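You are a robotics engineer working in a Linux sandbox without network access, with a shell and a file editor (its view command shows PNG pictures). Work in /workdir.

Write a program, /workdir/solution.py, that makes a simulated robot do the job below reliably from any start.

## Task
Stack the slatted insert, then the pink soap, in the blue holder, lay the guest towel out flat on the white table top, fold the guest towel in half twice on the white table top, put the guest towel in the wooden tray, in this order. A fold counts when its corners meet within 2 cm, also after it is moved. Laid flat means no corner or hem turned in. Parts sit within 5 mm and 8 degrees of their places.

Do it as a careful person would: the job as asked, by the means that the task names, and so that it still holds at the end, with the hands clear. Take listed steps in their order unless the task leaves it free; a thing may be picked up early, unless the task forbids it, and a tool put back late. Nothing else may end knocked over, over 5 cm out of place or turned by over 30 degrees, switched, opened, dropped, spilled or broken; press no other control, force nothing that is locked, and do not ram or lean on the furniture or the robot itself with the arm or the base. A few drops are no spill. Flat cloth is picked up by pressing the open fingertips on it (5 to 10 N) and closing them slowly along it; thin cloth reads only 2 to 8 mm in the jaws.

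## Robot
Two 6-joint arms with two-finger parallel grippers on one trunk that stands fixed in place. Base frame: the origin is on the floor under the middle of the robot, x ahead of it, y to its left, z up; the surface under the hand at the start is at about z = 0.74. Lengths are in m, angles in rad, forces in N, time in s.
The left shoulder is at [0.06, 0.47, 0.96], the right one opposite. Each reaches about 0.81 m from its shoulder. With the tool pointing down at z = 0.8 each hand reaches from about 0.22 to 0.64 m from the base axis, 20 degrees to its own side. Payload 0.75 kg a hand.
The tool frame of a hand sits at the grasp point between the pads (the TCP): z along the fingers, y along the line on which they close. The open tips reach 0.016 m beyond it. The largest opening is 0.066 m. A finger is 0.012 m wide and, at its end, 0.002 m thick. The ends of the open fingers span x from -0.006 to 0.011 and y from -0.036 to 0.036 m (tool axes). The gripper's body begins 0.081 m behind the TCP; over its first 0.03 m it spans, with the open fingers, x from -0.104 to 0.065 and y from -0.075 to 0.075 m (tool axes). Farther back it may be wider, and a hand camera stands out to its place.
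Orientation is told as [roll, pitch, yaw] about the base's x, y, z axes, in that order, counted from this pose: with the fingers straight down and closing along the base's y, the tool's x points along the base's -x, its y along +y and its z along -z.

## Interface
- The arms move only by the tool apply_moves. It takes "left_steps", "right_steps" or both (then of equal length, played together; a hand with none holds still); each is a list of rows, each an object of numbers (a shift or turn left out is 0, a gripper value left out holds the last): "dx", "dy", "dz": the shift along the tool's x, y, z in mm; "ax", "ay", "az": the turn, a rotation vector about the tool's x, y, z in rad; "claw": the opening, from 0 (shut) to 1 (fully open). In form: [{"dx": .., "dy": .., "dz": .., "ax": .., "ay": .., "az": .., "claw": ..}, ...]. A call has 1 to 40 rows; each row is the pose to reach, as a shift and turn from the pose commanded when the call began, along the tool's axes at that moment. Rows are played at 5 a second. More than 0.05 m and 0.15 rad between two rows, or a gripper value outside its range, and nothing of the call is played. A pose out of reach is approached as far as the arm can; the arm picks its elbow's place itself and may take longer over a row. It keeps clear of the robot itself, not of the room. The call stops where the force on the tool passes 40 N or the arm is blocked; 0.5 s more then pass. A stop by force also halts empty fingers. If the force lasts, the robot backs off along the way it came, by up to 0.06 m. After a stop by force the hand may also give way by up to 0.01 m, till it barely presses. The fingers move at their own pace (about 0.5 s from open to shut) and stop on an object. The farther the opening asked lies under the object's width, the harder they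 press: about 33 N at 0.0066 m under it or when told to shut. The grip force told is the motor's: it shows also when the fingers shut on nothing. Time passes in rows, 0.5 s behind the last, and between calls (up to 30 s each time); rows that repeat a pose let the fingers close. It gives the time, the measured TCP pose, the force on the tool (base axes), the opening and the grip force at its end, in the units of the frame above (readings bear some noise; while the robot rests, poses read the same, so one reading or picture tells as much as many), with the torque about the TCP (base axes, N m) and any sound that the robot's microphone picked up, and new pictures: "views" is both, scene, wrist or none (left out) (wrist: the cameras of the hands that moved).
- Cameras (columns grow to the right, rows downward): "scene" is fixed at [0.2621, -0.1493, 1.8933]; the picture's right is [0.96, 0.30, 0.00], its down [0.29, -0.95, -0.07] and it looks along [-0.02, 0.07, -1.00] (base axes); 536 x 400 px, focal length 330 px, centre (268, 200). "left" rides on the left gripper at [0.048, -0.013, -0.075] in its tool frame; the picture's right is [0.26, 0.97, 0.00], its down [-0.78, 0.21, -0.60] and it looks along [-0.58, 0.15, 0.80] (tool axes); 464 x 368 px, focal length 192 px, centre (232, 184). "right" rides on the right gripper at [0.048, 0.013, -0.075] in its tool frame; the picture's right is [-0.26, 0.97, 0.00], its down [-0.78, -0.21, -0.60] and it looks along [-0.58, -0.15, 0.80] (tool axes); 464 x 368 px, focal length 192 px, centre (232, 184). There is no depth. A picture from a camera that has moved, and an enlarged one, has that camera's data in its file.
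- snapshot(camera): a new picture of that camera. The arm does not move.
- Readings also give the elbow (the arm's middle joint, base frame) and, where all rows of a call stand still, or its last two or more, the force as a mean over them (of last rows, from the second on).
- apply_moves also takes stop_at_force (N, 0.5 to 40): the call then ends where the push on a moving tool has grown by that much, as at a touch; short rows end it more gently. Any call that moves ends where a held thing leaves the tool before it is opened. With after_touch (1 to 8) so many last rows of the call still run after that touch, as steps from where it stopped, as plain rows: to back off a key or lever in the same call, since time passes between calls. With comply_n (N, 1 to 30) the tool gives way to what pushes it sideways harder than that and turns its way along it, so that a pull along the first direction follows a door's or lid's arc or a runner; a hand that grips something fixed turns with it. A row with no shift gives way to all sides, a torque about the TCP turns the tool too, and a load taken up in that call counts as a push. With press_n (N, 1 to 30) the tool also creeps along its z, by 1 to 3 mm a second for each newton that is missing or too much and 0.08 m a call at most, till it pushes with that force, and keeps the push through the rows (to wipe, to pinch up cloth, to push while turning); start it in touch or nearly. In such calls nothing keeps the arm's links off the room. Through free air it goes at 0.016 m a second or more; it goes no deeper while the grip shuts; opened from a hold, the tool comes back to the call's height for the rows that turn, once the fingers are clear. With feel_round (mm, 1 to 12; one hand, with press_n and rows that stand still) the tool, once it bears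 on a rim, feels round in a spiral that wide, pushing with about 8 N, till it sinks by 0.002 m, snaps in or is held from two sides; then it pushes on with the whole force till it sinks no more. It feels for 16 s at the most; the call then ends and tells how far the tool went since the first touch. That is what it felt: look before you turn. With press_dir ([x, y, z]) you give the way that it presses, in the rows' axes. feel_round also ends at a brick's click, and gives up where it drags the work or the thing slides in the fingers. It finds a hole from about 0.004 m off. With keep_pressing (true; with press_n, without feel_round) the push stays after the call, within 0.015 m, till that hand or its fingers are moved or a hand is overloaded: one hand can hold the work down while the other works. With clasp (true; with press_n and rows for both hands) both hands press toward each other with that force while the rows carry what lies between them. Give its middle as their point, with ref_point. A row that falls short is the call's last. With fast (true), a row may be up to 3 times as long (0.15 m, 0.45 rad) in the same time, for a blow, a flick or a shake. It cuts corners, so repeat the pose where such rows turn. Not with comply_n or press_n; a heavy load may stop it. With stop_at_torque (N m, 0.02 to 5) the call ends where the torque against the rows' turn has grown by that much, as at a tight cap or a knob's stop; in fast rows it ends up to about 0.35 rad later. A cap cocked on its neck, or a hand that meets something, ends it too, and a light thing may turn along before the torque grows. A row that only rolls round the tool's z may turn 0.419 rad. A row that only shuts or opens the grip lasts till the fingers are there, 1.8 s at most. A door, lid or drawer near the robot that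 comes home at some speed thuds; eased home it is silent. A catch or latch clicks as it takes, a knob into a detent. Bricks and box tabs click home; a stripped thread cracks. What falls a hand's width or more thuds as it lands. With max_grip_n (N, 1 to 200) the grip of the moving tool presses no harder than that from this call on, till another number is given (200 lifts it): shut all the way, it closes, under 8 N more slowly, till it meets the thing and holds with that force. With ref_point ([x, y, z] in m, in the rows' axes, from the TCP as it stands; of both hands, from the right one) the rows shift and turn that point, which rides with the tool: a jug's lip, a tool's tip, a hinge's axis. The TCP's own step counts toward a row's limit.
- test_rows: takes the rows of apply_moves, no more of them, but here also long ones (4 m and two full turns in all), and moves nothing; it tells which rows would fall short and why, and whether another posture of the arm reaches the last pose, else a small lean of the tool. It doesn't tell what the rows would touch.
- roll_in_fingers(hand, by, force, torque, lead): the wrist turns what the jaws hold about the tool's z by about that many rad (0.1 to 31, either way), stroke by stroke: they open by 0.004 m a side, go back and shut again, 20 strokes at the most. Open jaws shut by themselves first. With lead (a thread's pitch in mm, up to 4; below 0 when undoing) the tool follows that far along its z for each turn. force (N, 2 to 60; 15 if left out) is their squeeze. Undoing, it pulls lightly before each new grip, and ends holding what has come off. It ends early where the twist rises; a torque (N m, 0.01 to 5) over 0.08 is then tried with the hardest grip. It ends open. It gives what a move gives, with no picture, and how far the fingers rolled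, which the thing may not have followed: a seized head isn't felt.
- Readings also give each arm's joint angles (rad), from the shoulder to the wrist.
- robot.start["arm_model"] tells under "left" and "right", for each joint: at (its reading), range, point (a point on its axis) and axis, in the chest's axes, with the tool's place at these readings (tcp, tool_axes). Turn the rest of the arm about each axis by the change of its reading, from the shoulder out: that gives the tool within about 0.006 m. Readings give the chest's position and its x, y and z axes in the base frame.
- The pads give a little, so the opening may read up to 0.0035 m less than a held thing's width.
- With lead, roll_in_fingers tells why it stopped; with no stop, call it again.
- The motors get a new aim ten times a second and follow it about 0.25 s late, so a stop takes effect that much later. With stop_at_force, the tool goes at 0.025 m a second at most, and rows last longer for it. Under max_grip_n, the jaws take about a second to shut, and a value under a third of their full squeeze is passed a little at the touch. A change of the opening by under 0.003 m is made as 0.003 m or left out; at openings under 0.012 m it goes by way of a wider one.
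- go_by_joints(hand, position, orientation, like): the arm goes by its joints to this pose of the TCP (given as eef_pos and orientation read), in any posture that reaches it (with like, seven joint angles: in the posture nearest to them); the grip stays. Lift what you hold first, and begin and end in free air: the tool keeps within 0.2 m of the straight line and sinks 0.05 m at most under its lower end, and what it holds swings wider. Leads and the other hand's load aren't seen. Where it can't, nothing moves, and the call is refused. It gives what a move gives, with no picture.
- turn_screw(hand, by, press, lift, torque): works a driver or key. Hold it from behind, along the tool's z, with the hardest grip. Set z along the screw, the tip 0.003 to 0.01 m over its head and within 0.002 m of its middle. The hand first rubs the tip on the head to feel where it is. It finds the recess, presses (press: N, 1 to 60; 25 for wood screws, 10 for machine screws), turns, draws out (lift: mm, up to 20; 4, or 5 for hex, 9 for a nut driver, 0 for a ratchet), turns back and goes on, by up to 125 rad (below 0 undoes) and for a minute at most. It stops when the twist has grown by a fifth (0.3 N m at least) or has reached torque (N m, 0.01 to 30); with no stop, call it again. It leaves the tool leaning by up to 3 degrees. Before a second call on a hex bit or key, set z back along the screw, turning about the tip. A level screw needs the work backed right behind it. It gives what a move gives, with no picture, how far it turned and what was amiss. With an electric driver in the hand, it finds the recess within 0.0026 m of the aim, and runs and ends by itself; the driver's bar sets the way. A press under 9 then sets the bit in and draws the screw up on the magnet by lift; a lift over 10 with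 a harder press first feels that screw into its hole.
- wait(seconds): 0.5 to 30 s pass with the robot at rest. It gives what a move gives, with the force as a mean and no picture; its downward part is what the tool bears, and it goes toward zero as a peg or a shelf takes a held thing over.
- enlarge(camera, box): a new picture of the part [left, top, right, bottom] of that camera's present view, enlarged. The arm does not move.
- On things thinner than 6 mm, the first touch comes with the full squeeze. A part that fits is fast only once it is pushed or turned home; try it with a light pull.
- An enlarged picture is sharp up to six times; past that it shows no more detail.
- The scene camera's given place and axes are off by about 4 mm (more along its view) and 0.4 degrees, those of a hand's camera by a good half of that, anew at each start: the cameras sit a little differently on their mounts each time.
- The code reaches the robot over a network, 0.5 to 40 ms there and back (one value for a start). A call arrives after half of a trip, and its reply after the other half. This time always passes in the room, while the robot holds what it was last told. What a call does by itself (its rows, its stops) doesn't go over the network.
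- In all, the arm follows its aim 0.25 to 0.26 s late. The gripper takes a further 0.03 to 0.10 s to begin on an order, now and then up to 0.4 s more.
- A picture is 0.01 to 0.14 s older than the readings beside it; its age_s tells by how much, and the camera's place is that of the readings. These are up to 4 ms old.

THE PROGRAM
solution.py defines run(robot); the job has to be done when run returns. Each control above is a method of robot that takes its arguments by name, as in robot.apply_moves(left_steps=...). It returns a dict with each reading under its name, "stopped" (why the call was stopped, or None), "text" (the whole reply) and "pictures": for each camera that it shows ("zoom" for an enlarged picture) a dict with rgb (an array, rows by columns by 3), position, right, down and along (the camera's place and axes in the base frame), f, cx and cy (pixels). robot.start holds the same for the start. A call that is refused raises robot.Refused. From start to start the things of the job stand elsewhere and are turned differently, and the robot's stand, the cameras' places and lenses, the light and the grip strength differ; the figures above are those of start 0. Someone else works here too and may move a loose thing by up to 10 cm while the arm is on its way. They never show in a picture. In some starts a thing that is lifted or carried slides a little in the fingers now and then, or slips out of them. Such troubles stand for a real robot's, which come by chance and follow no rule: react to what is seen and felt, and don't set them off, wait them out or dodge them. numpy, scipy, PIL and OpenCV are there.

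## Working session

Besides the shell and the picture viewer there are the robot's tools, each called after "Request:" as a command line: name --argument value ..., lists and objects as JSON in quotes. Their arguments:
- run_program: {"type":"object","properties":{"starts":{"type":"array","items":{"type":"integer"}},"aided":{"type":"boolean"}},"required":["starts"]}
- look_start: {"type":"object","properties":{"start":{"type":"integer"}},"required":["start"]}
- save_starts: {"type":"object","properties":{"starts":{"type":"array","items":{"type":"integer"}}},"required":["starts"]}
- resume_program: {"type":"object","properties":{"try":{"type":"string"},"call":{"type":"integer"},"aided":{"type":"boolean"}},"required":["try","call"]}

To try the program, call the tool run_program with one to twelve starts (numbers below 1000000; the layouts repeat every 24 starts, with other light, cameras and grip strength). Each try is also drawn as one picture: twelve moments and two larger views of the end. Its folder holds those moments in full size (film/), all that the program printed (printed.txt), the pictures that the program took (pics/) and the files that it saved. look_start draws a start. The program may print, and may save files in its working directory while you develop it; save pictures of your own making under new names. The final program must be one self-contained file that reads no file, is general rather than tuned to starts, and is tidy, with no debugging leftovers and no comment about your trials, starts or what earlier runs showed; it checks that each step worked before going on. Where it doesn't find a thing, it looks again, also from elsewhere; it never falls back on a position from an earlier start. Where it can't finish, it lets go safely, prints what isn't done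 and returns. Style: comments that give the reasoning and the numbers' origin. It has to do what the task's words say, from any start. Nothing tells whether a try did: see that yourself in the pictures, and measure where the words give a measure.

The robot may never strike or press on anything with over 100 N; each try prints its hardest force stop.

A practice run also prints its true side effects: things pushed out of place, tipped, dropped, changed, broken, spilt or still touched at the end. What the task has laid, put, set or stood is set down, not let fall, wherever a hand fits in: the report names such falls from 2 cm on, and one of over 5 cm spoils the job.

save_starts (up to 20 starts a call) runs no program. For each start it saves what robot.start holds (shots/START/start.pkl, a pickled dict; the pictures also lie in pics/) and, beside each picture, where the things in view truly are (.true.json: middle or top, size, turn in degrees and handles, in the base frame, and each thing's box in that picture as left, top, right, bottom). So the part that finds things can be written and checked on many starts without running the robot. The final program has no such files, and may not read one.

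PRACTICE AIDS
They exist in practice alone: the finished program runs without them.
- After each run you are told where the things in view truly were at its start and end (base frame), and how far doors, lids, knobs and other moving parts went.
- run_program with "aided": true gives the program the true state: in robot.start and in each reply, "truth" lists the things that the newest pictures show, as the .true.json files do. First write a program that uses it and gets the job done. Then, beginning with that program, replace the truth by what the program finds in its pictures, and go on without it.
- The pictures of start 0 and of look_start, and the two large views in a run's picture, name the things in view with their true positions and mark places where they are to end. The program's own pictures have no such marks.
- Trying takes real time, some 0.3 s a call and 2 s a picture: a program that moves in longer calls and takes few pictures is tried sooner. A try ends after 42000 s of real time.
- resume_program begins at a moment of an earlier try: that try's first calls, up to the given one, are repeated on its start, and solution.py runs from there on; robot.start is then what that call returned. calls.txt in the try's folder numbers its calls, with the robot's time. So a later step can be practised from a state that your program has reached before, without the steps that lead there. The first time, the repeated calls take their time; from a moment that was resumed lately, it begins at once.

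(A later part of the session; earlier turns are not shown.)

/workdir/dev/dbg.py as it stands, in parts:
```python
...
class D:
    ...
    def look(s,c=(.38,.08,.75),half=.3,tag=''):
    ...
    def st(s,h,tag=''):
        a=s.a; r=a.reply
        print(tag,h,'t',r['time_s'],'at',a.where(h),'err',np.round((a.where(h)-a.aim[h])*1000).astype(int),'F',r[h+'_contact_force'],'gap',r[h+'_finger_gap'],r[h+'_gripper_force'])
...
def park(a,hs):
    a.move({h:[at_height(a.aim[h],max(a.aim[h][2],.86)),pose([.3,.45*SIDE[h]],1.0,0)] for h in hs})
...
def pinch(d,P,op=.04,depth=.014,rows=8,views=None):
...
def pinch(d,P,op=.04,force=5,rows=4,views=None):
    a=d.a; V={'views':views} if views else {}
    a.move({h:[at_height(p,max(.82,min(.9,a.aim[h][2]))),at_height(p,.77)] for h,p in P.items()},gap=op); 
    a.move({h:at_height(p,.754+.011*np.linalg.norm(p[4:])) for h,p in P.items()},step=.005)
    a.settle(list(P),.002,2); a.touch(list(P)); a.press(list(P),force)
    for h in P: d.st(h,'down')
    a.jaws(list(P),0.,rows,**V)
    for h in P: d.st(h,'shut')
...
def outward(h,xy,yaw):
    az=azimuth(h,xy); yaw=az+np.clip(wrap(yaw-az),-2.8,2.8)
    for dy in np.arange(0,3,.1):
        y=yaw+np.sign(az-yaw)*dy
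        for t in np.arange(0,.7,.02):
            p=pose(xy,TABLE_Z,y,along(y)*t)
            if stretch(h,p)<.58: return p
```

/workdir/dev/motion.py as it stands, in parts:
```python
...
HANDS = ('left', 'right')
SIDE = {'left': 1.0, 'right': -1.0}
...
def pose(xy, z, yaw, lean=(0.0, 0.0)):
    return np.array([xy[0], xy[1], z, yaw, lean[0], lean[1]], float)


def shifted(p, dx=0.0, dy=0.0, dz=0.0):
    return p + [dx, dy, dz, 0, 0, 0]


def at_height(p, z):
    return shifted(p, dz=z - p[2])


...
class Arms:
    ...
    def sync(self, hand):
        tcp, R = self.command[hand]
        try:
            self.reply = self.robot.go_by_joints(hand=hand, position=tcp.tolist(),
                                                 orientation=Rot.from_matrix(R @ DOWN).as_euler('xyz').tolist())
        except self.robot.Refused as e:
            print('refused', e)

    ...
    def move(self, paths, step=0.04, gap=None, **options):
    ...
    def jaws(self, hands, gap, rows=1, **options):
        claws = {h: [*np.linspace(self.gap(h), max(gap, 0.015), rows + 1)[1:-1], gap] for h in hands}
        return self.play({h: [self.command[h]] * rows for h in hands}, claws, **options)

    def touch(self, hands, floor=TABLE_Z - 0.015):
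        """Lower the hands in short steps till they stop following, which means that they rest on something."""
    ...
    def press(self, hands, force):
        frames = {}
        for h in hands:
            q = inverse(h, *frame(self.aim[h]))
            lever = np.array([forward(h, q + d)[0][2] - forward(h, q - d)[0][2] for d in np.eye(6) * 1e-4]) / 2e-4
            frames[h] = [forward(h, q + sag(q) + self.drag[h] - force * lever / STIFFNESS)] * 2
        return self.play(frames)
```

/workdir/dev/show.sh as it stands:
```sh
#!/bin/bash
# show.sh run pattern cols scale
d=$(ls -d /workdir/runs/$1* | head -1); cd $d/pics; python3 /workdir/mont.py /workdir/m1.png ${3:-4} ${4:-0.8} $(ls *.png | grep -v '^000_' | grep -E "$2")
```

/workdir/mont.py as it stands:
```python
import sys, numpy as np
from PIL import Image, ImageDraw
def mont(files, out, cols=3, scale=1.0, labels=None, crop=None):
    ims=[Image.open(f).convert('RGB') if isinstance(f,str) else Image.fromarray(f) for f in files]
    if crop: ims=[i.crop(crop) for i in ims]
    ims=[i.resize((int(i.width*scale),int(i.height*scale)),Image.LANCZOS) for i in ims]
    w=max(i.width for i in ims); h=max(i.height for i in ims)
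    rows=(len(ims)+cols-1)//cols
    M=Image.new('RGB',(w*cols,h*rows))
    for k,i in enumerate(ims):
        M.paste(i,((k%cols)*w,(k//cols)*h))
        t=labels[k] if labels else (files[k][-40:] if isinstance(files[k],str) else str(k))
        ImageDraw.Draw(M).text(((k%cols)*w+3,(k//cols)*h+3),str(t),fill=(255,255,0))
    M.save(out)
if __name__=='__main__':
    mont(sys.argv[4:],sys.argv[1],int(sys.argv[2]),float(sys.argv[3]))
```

View /workdir/m1.png

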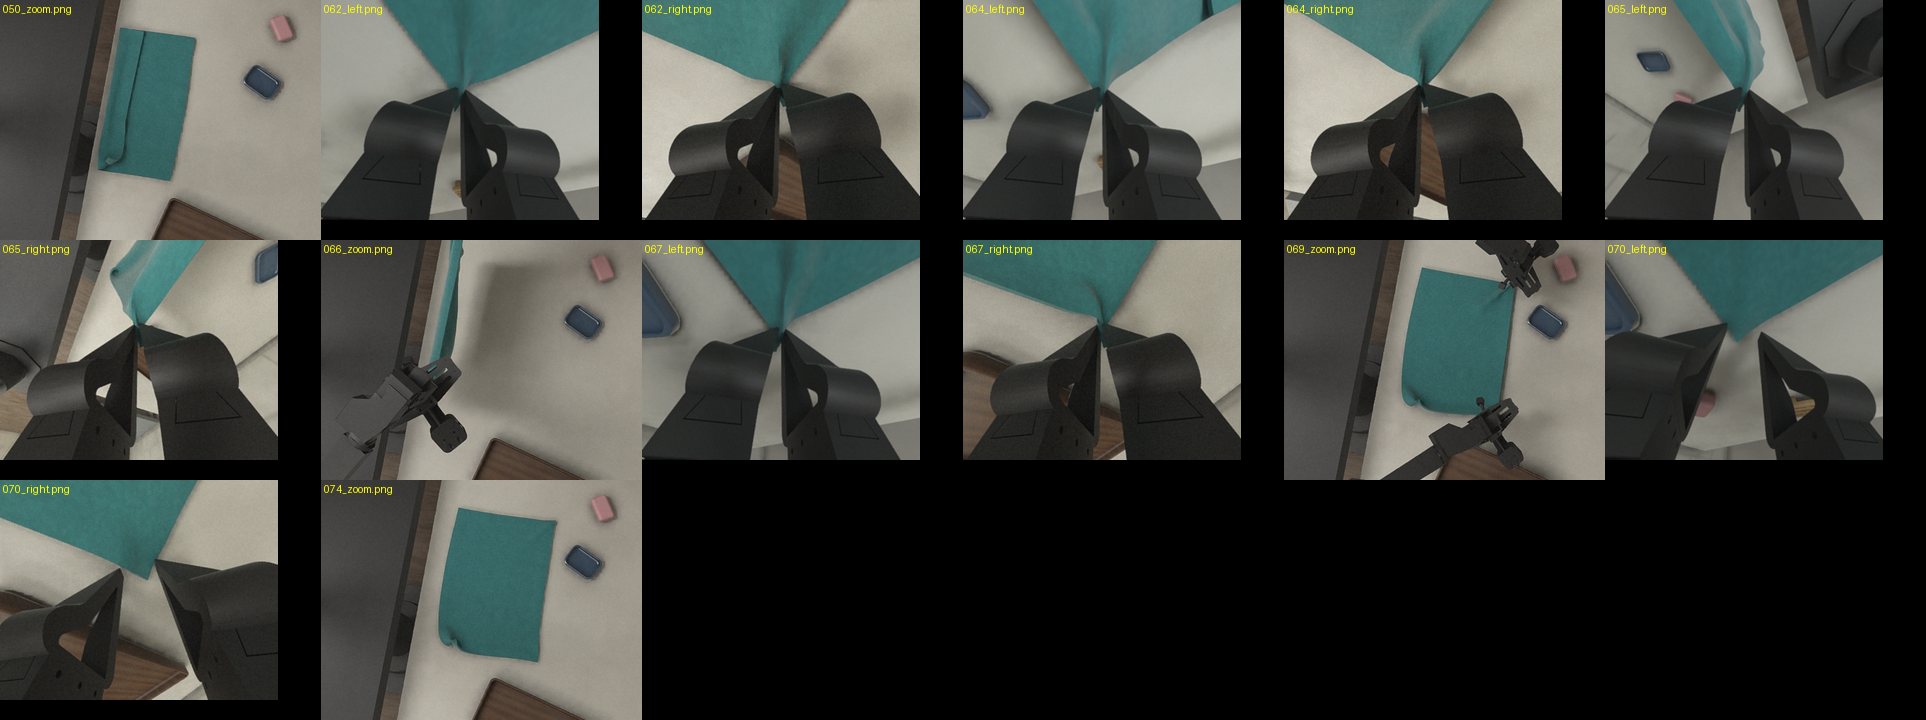

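```bash
cd /workdir; cat > solution.py <<'E'
import sys; sys.path.insert(0,'/workdir/dev')
from dbg import *
def run(robot):
    a=Arms(robot); d=D(a)
    for h in HANDS: a.sync(h)
    C=d.look()
    a.move({'right':pose([.33,-.10],.80,-2.0),'left':pose([.55,.36],.79,.78)},gap=.066,views='wrist')
    a.move({'right':pose([.30,-.01],.79,1.5),'left':pose([.55,.33],.77,0)},gap=.066,views='wrist')
    park(a,['left'])
    pinch(d,{'right':outward('right',C[2,:2]+[-.012,-.0],-1.6)},views='wrist')
    a.move({'right':shifted(a.aim['right'],-.01,-.01,.06)},step=.01,views='wrist'); d.look(tag='up')
    a.move({'right':at_height(shifted(a.aim['right'],-.035,-.02),.755)},step=.01,views='wrist')
    a.jaws(['right'],.03,2); a.move({'right':at_height(a.aim['right'],.79)},step=.01,views='wrist'); park(a,['right']); d.look(tag='end')
E
```

```text
(no output)
```

Request:
resume_program --try "011_start3" --call 56 --aided true

```text
start 3: the program ran to its end; ended at 146 s after 23 calls; force stops 0; side effects: none; picture: runs/012_start3/film.png
truly, at the start (base frame, m): soap holder middle [0.629, 0.221, 0.748], turned -28.0 degrees; slatted insert middle [0.513, 0.506, 0.748], turned 166.0 degrees; guest soap middle [0.664, 0.379, 0.753], turned 119.0 degrees; guest towel middle [0.306, 0.349, 0.761], its own corners [[0.305, 0.44, 0.743], [0.262, 0.318, 0.743], [0.317, 0.212, 0.743], [0.381, 0.451, 0.743]], 28% lying open; white table top top [0.57, 0.03, 0.74], turned -90.0 degrees; towel tray top [0.564, -0.248, 0.746], turned -107.0 degrees; wooden tray middle [0.564, -0.248, 0.751], turned -107.0 degrees
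truly, at the end (base frame, m): soap holder middle [0.629, 0.221, 0.748], turned -28.0 degrees; slatted insert middle [0.513, 0.506, 0.748], turned 166.0 degrees; guest soap middle [0.664, 0.379, 0.753], turned 119.0 degrees; guest towel middle [0.377, 0.106, 0.743], its own corners [[0.539, 0.291, 0.744], [0.489, -0.104, 0.743], [0.248, -0.078, 0.743], [0.261, 0.31, 0.743]], 97% lying open; white table top top [0.57, 0.03, 0.74], turned -90.0 degrees; towel tray top [0.564, -0.248, 0.746], turned -107.0 degrees; wooden tray middle [0.564, -0.248, 0.751], turned -107.0 degrees
 towel {'top_z': 0.765, 'own_corners': [[0.543, 0.329, 0.747], [0.546, -0.06, 0.743], [0.309, -0.051, 0.743], [0.272, 0.329, 0.743]], 'lies_open': 0.95} [0.389, 0.237, 0.382, 0.271, 0.446, 0.476]
down right t 129.2 at [ 0.297 -0.051  0.739 -1.607  0.005  0.004] err [ 0  0  0 -7  5  4] F [-1.6, 0.1, 14.7] gap 0.0392 0.1
shut right t 135.5 at [ 0.305 -0.053  0.739 -1.62   0.01   0.011] err [  8  -2   0 -20  10  11] F [2.4, 1.9, 6.6] gap 0.0026 16.8
up towel {'top_z': 0.809, 'own_corners': [[0.544, 0.314, 0.744], [0.511, -0.083, 0.743], [0.285, -0.065, 0.8], [0.266, 0.32, 0.743]], 'lies_open': 0.94} [0.398, 0.234, 0.39, 0.278, 0.462, 0.472]
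end towel {'top_z': 0.759, 'own_corners': [[0.539, 0.291, 0.744], [0.489, -0.104, 0.743], [0.248, -0.078, 0.743], [0.261, 0.31, 0.743]], 'lies_open': 0.97} [0.398, 0.242, 0.388, 0.279, 0.47, 0.473]
```

```bash
cd /workdir; tail -2 runs/012*/calls.txt; dev/show.sh 012 'zoom|left|right' 4 0.9
```

```text
78 145.6 s apply_moves
79 145.6 s enlarge
```

View /workdir/m1.png

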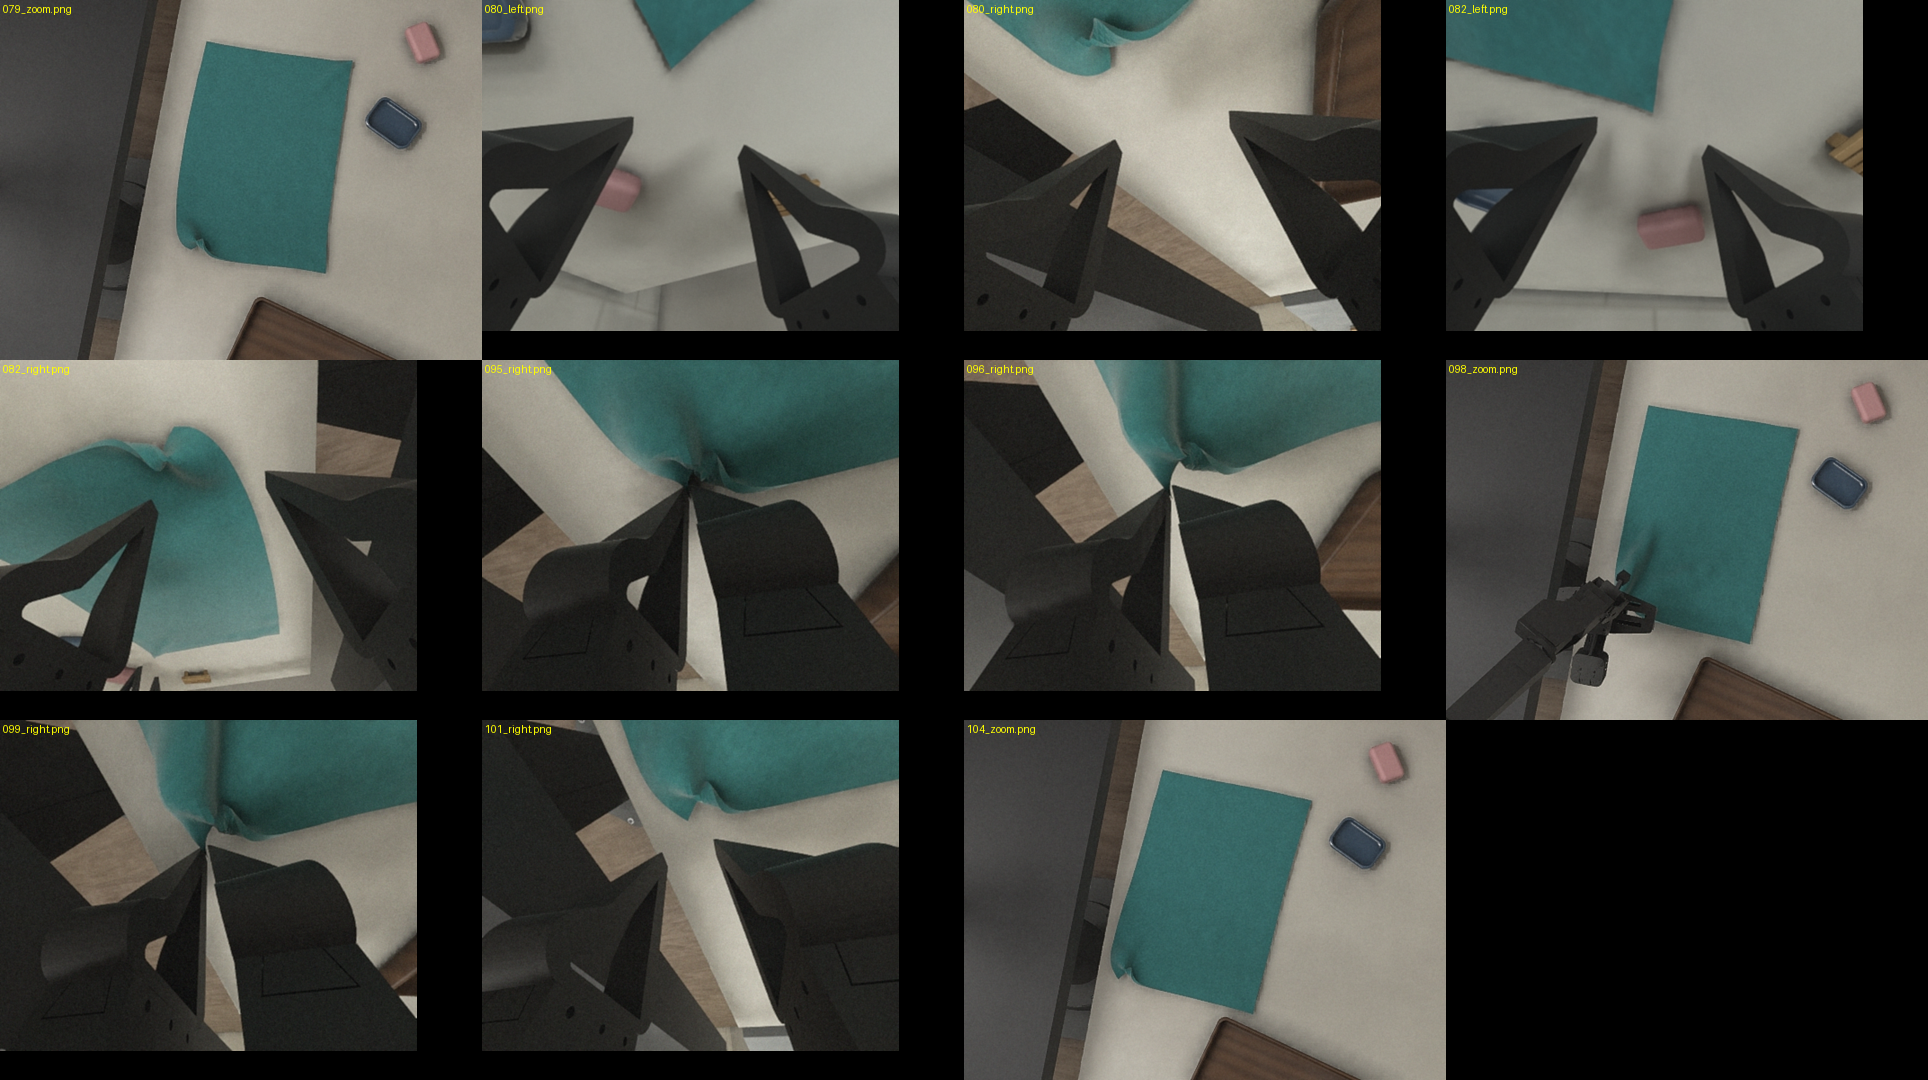

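```bash
cd /workdir
cat > solution.py <<'E'
import sys; sys.path.insert(0,'/workdir/dev')
from dbg import *
def pin(d,h,p,op,force,grip,mode):
    a=d.a
    a.move({h:[at_height(p,.82),at_height(p,.77)]},gap=op); a.move({h:at_height(p,.754)},step=.005); a.touch([h]); a.press([h],force); d.st(h,'down')
    if mode==0: a.jaws([h],0.,1,max_grip_n=grip,views='wrist')
    else: a.jaws([h],0.,4,max_grip_n=grip,views='wrist')
    d.st(h,'shut')
    a.move({h:at_height(p,.82)},step=.01,views='wrist'); d.st(h,'up')
    a.move({h:at_height(p,.752)},step=.01); a.jaws([h],op,2); a.move({h:at_height(p,.80)},step=.01,views='wrist')
def run(robot):
    a=Arms(robot); d=D(a)
    for h in HANDS: a.sync(h)
    C=d.look()
    for k,(u,v,op,force,grip,mode) in enumerate([(.8,.15,.04,2,6,0),(.3,.15,.04,2,10,0),(.8,.35,.04,2,200,1),(.3,.35,.025,0,6,0),(.55,.5,.06,2,6,0)]):
        c=C[3]+(C[0]-C[3])*u+(C[2]-C[3])*v
        print('---',u,v,op,force,grip,mode)
        pin(d,'left',pose(c,.74,0),op,force,grip,mode)
    park(a,['left']); C=d.look(tag='end')
    pinch(d,{'right':outward('right',C[2,:2]+[.005,.005],-1.8),'left':outward('left',C[3,:2]+[.008,-.008],1.9)},force=2)
    a.move({h:shifted(a.aim[h],.03,0,.06) for h in HANDS},step=.01)
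    for k in range(4):
        a.move({h:shifted(a.aim[h],0,.008*SIDE[h]) for h in HANDS},step=.004,**({'views':'wrist'} if k==3 else {})); d.st('right')
    a.move({h:at_height(shifted(a.aim[h],-.03,-.03*SIDE[h]),.752) for h in HANDS},step=.01); a.jaws(HANDS,.03,2); park(a,HANDS); d.look(tag='end')
E
```

```text
(no output)
```

Request:
resume_program --try "012_start3" --call 78 --aided true

```text
start 3: the program ran to its end; ended at 281 s after 84 calls; force stops 0; side effects: none; picture: runs/013_start3/film.png
truly, at the start (base frame, m): soap holder middle [0.629, 0.221, 0.748], turned -28.0 degrees; slatted insert middle [0.513, 0.506, 0.748], turned 166.0 degrees; guest soap middle [0.664, 0.379, 0.753], turned 119.0 degrees; guest towel middle [0.306, 0.349, 0.761], its own corners [[0.305, 0.44, 0.743], [0.262, 0.318, 0.743], [0.317, 0.212, 0.743], [0.381, 0.451, 0.743]], 28% lying open; white table top top [0.57, 0.03, 0.74], turned -90.0 degrees; towel tray top [0.564, -0.248, 0.746], turned -107.0 degrees; wooden tray middle [0.564, -0.248, 0.751], turned -107.0 degrees
truly, at the end (base frame, m): soap holder middle [0.629, 0.221, 0.748], turned -28.0 degrees; slatted insert middle [0.513, 0.506, 0.748], turned 166.0 degrees; guest soap middle [0.664, 0.379, 0.753], turned 119.0 degrees; guest towel middle [0.395, 0.145, 0.748], its own corners [[0.572, 0.272, 0.743], [0.492, -0.002, 0.743], [0.264, 0.014, 0.743], [0.321, 0.279, 0.743]], 73% lying open; white table top top [0.57, 0.03, 0.74], turned -90.0 degrees; towel tray top [0.564, -0.248, 0.746], turned -107.0 degrees; wooden tray middle [0.564, -0.248, 0.751], turned -107.0 degrees
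ut left t 199.5 at [ 0.479  0.158  0.745 -0.009  0.007 -0.005] err [ 0 -1  0 -9  7 -5] F [-2.5, 1.4, 9.7] gap 0.0041 33.2
up left t 201.7 at [ 0.48   0.158  0.82  -0.009  0.002 -0.   ] err [ 2 -1  0 -9  2  0] F [2.6, -2.0, -2.8] gap 0.0041 33.0
--- 0.3 0.35 0.025 0 6 0
down left t 214.1 at [ 0.339  0.168  0.744 -0.002  0.002 -0.002] err [-1 -1  0 -2  2 -2] F [-1.0, 1.9, 12.0] gap 0.0248 0.0
shut left t 215.6 at [ 0.339  0.166  0.745 -0.     0.005 -0.005] err [-1 -2  1  0  5 -5] F [-0.9, 1.1, 10.2] gap 0.0141 4.4
up left t 217.7 at [0.34  0.166 0.819 0.002 0.    0.   ] err [ 0 -2 -1  2  0  0] F [-0.5, 0.0, -2.5] gap 0.0044 6.9
--- 0.55 0.5 0.06 2 6 0
down left t 229.0 at [ 0.408  0.105  0.745 -0.003  0.005 -0.003] err [ 1  0  0 -3  5 -3] F [-1.7, 1.9, 7.5] gap 0.0599 0.1
shut left t 233.5 at [ 0.408  0.106  0.745 -0.006  0.002 -0.   ] err [ 0  1  0 -6  2  0] F [-0.6, 0.8, 8.1] gap 0.0085 5.8
up left t 235.7 at [ 0.409  0.107  0.819 -0.003 -0.002  0.006] err [ 1  1 -1 -3 -2  6] F [0.6, -0.4, -2.4] gap 0.0078 4.1
end towel {'top_z': 0.784, 'own_corners': [[0.573, 0.27, 0.743], [0.489, -0.003, 0.743], [0.279, 0.005, 0.743], [0.322, 0.272, 0.745]], 'lies_open': 0.71} [0.286, 0.21, 0.27, 0.251, 0.396, 0.322]
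down right t 256.7 at [ 0.285  0.011  0.742 -1.668  0.006  0.006] err [ 1  1  0 -2  6  6] F [0.3, -0.5, 5.5] gap 0.0396 0.1
down left t 256.7 at [ 0.331  0.263  0.744  1.901  0.005 -0.002] err [ 1 -1  0  1  5 -2] F [-2.2, 1.7, 16.1] gap 0.0389 0.2
shut right t 268.4 at [ 0.283  0.01   0.742 -1.67   0.002 -0.   ] err [-1  0  0 -4  2  0] F [-0.8, -2.3, 6.8] gap 0.0019 2.6
shut left t 268.4 at [ 0.331  0.263  0.744  1.899  0.01  -0.001] err [ 1 -1  1 -1 10 -1] F [0.7, 0.4, 13.7] gap 0.017 3.7
   !! stopped in row 4 (left hand): the held thing left the tool; the commanded pose is now the measured one []
 right t 270.5 at [ 0.298 -0.001  0.763 -1.658 -0.001 -0.017] err [ 1 -1 -4  0 -3 -6] F [2.7, 6.1, -1.7] gap 0.0 25.8
 right t 271.4 at [ 0.297 -0.008  0.763 -1.656 -0.001 -0.015] err [ 0  0 -4  2 -2 -4] F [2.5, 5.7, -2.5] gap 0.0 26.4
 right t 272.3 at [ 0.297 -0.017  0.762 -1.656 -0.001 -0.015] err [ 0 -1 -5  2 -2 -4] F [3.2, 5.1, -1.6] gap 0.0 25.5
 right t 273.2 at [ 0.296 -0.025  0.762 -1.656 -0.001 -0.015] err [-1 -2 -5  2 -2 -4] F [2.1, 5.5, -1.6] gap 0.0 25.5
end towel {'top_z': 0.782, 'own_corners': [[0.572, 0.272, 0.743], [0.492, -0.002, 0.743], [0.264, 0.014, 0.743], [0.321, 0.279, 0.743]], 'lies_open': 0.73} [0.285, 0.229, 0.271, 0.251, 0.402, 0.329]
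```

```bash
cd /workdir; head -22 runs/013*/printed.txt | cut -c1-150; dev/show.sh 013 'zoom|left|right' 6 0.6
```

```text
 towel {'top_z': 0.759, 'own_corners': [[0.539, 0.291, 0.744], [0.489, -0.104, 0.743], [0.248, -0.078, 0.743], [0.261, 0.31, 0.743]], 'lies_open': 0.9
--- 0.8 0.15 0.04 2 6 0
down left t 156.3 at [0.482 0.236 0.744 0.002 0.004 0.   ] err [ 0 -1  0  2  4  0] F [-2.8, 1.4, 9.0] gap 0.04 0.0
shut left t 159.4 at [ 0.482  0.234  0.744 -0.002  0.006 -0.   ] err [ 1 -3  0 -2  6  0] F [0.6, -0.5, 6.1] gap 0.0041 11.0
up left t 161.5 at [ 0.481  0.235  0.818 -0.    -0.003  0.003] err [ 0 -2 -2  0 -3  3] F [0.2, -0.1, -2.4] gap 0.0033 7.2
--- 0.3 0.15 0.04 2 10 0
down left t 174.1 at [ 0.342  0.245  0.744 -0.     0.003 -0.001] err [-1 -1  0  0  3 -1] F [-0.9, 1.9, 14.7] gap 0.04 0.0
shut left t 177.2 at [0.342 0.244 0.744 0.004 0.005 0.   ] err [-1 -2  0  4  5  0] F [-0.6, 0.1, 9.4] gap 0.0041 25.9
up left t 179.3 at [ 0.343  0.243  0.819  0.004 -0.004  0.004] err [ 0 -3 -1  4 -4  4] F [0.1, -0.3, -2.4] gap 0.0044 11.5
--- 0.8 0.35 0.04 2 200 1
down left t 196.8 at [ 0.48   0.158  0.745 -0.009  0.009 -0.005] err [ 1 -1  0 -9  9 -5] F [0.4, -1.1, 10.8] gap 0.0392 0.0
shut left t 199.5 at [ 0.479  0.158  0.745 -0.009  0.007 -0.005] err [ 0 -1  0 -9  7 -5] F [-2.5, 1.4, 9.7] gap 0.0041 33.2
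up left t 201.7 at [ 0.48   0.158  0.82  -0.009  0.002 -0.   ] err [ 2 -1  0 -9  2  0] F [2.6, -2.0, -2.8] gap 0.0041 33.0
--- 0.3 0.35 0.025 0 6 0
down left t 214.1 at [ 0.339  0.168  0.744 -0.002  0.002 -0.002] err [-1 -1  0 -2  2 -2] F [-1.0, 1.9, 12.0] gap 0.0248 0.0
shut left t 215.6 at [ 0.339  0.166  0.745 -0.     0.005 -0.005] err [-1 -2  1  0  5 -5] F [-0.9, 1.1, 10.2] gap 0.0141 4.4
up left t 217.7 at [0.34  0.166 0.819 0.002 0.    0.   ] err [ 0 -2 -1  2  0  0] F [-0.5, 0.0, -2.5] gap 0.0044 6.9
--- 0.55 0.5 0.06 2 6 0
down left t 229.0 at [ 0.408  0.105  0.745 -0.003  0.005 -0.003] err [ 1  0  0 -3  5 -3] F [-1.7, 1.9, 7.5] gap 0.0599 0.1
shut left t 233.5 at [ 0.408  0.106  0.745 -0.006  0.002 -0.   ] err [ 0  1  0 -6  2  0] F [-0.6, 0.8, 8.1] gap 0.0085 5.8
up left t 235.7 at [ 0.409  0.107  0.819 -0.003 -0.002  0.006] err [ 1  1 -1 -3 -2  6] F [0.6, -0.4, -2.4] gap 0.0078 4.1
end towel {'top_z': 0.784, 'own_corners': [[0.573, 0.27, 0.743], [0.489, -0.003, 0.743], [0.279, 0.005, 0.743], [0.322, 0.272, 0.745]], 'lies_open': 0
```

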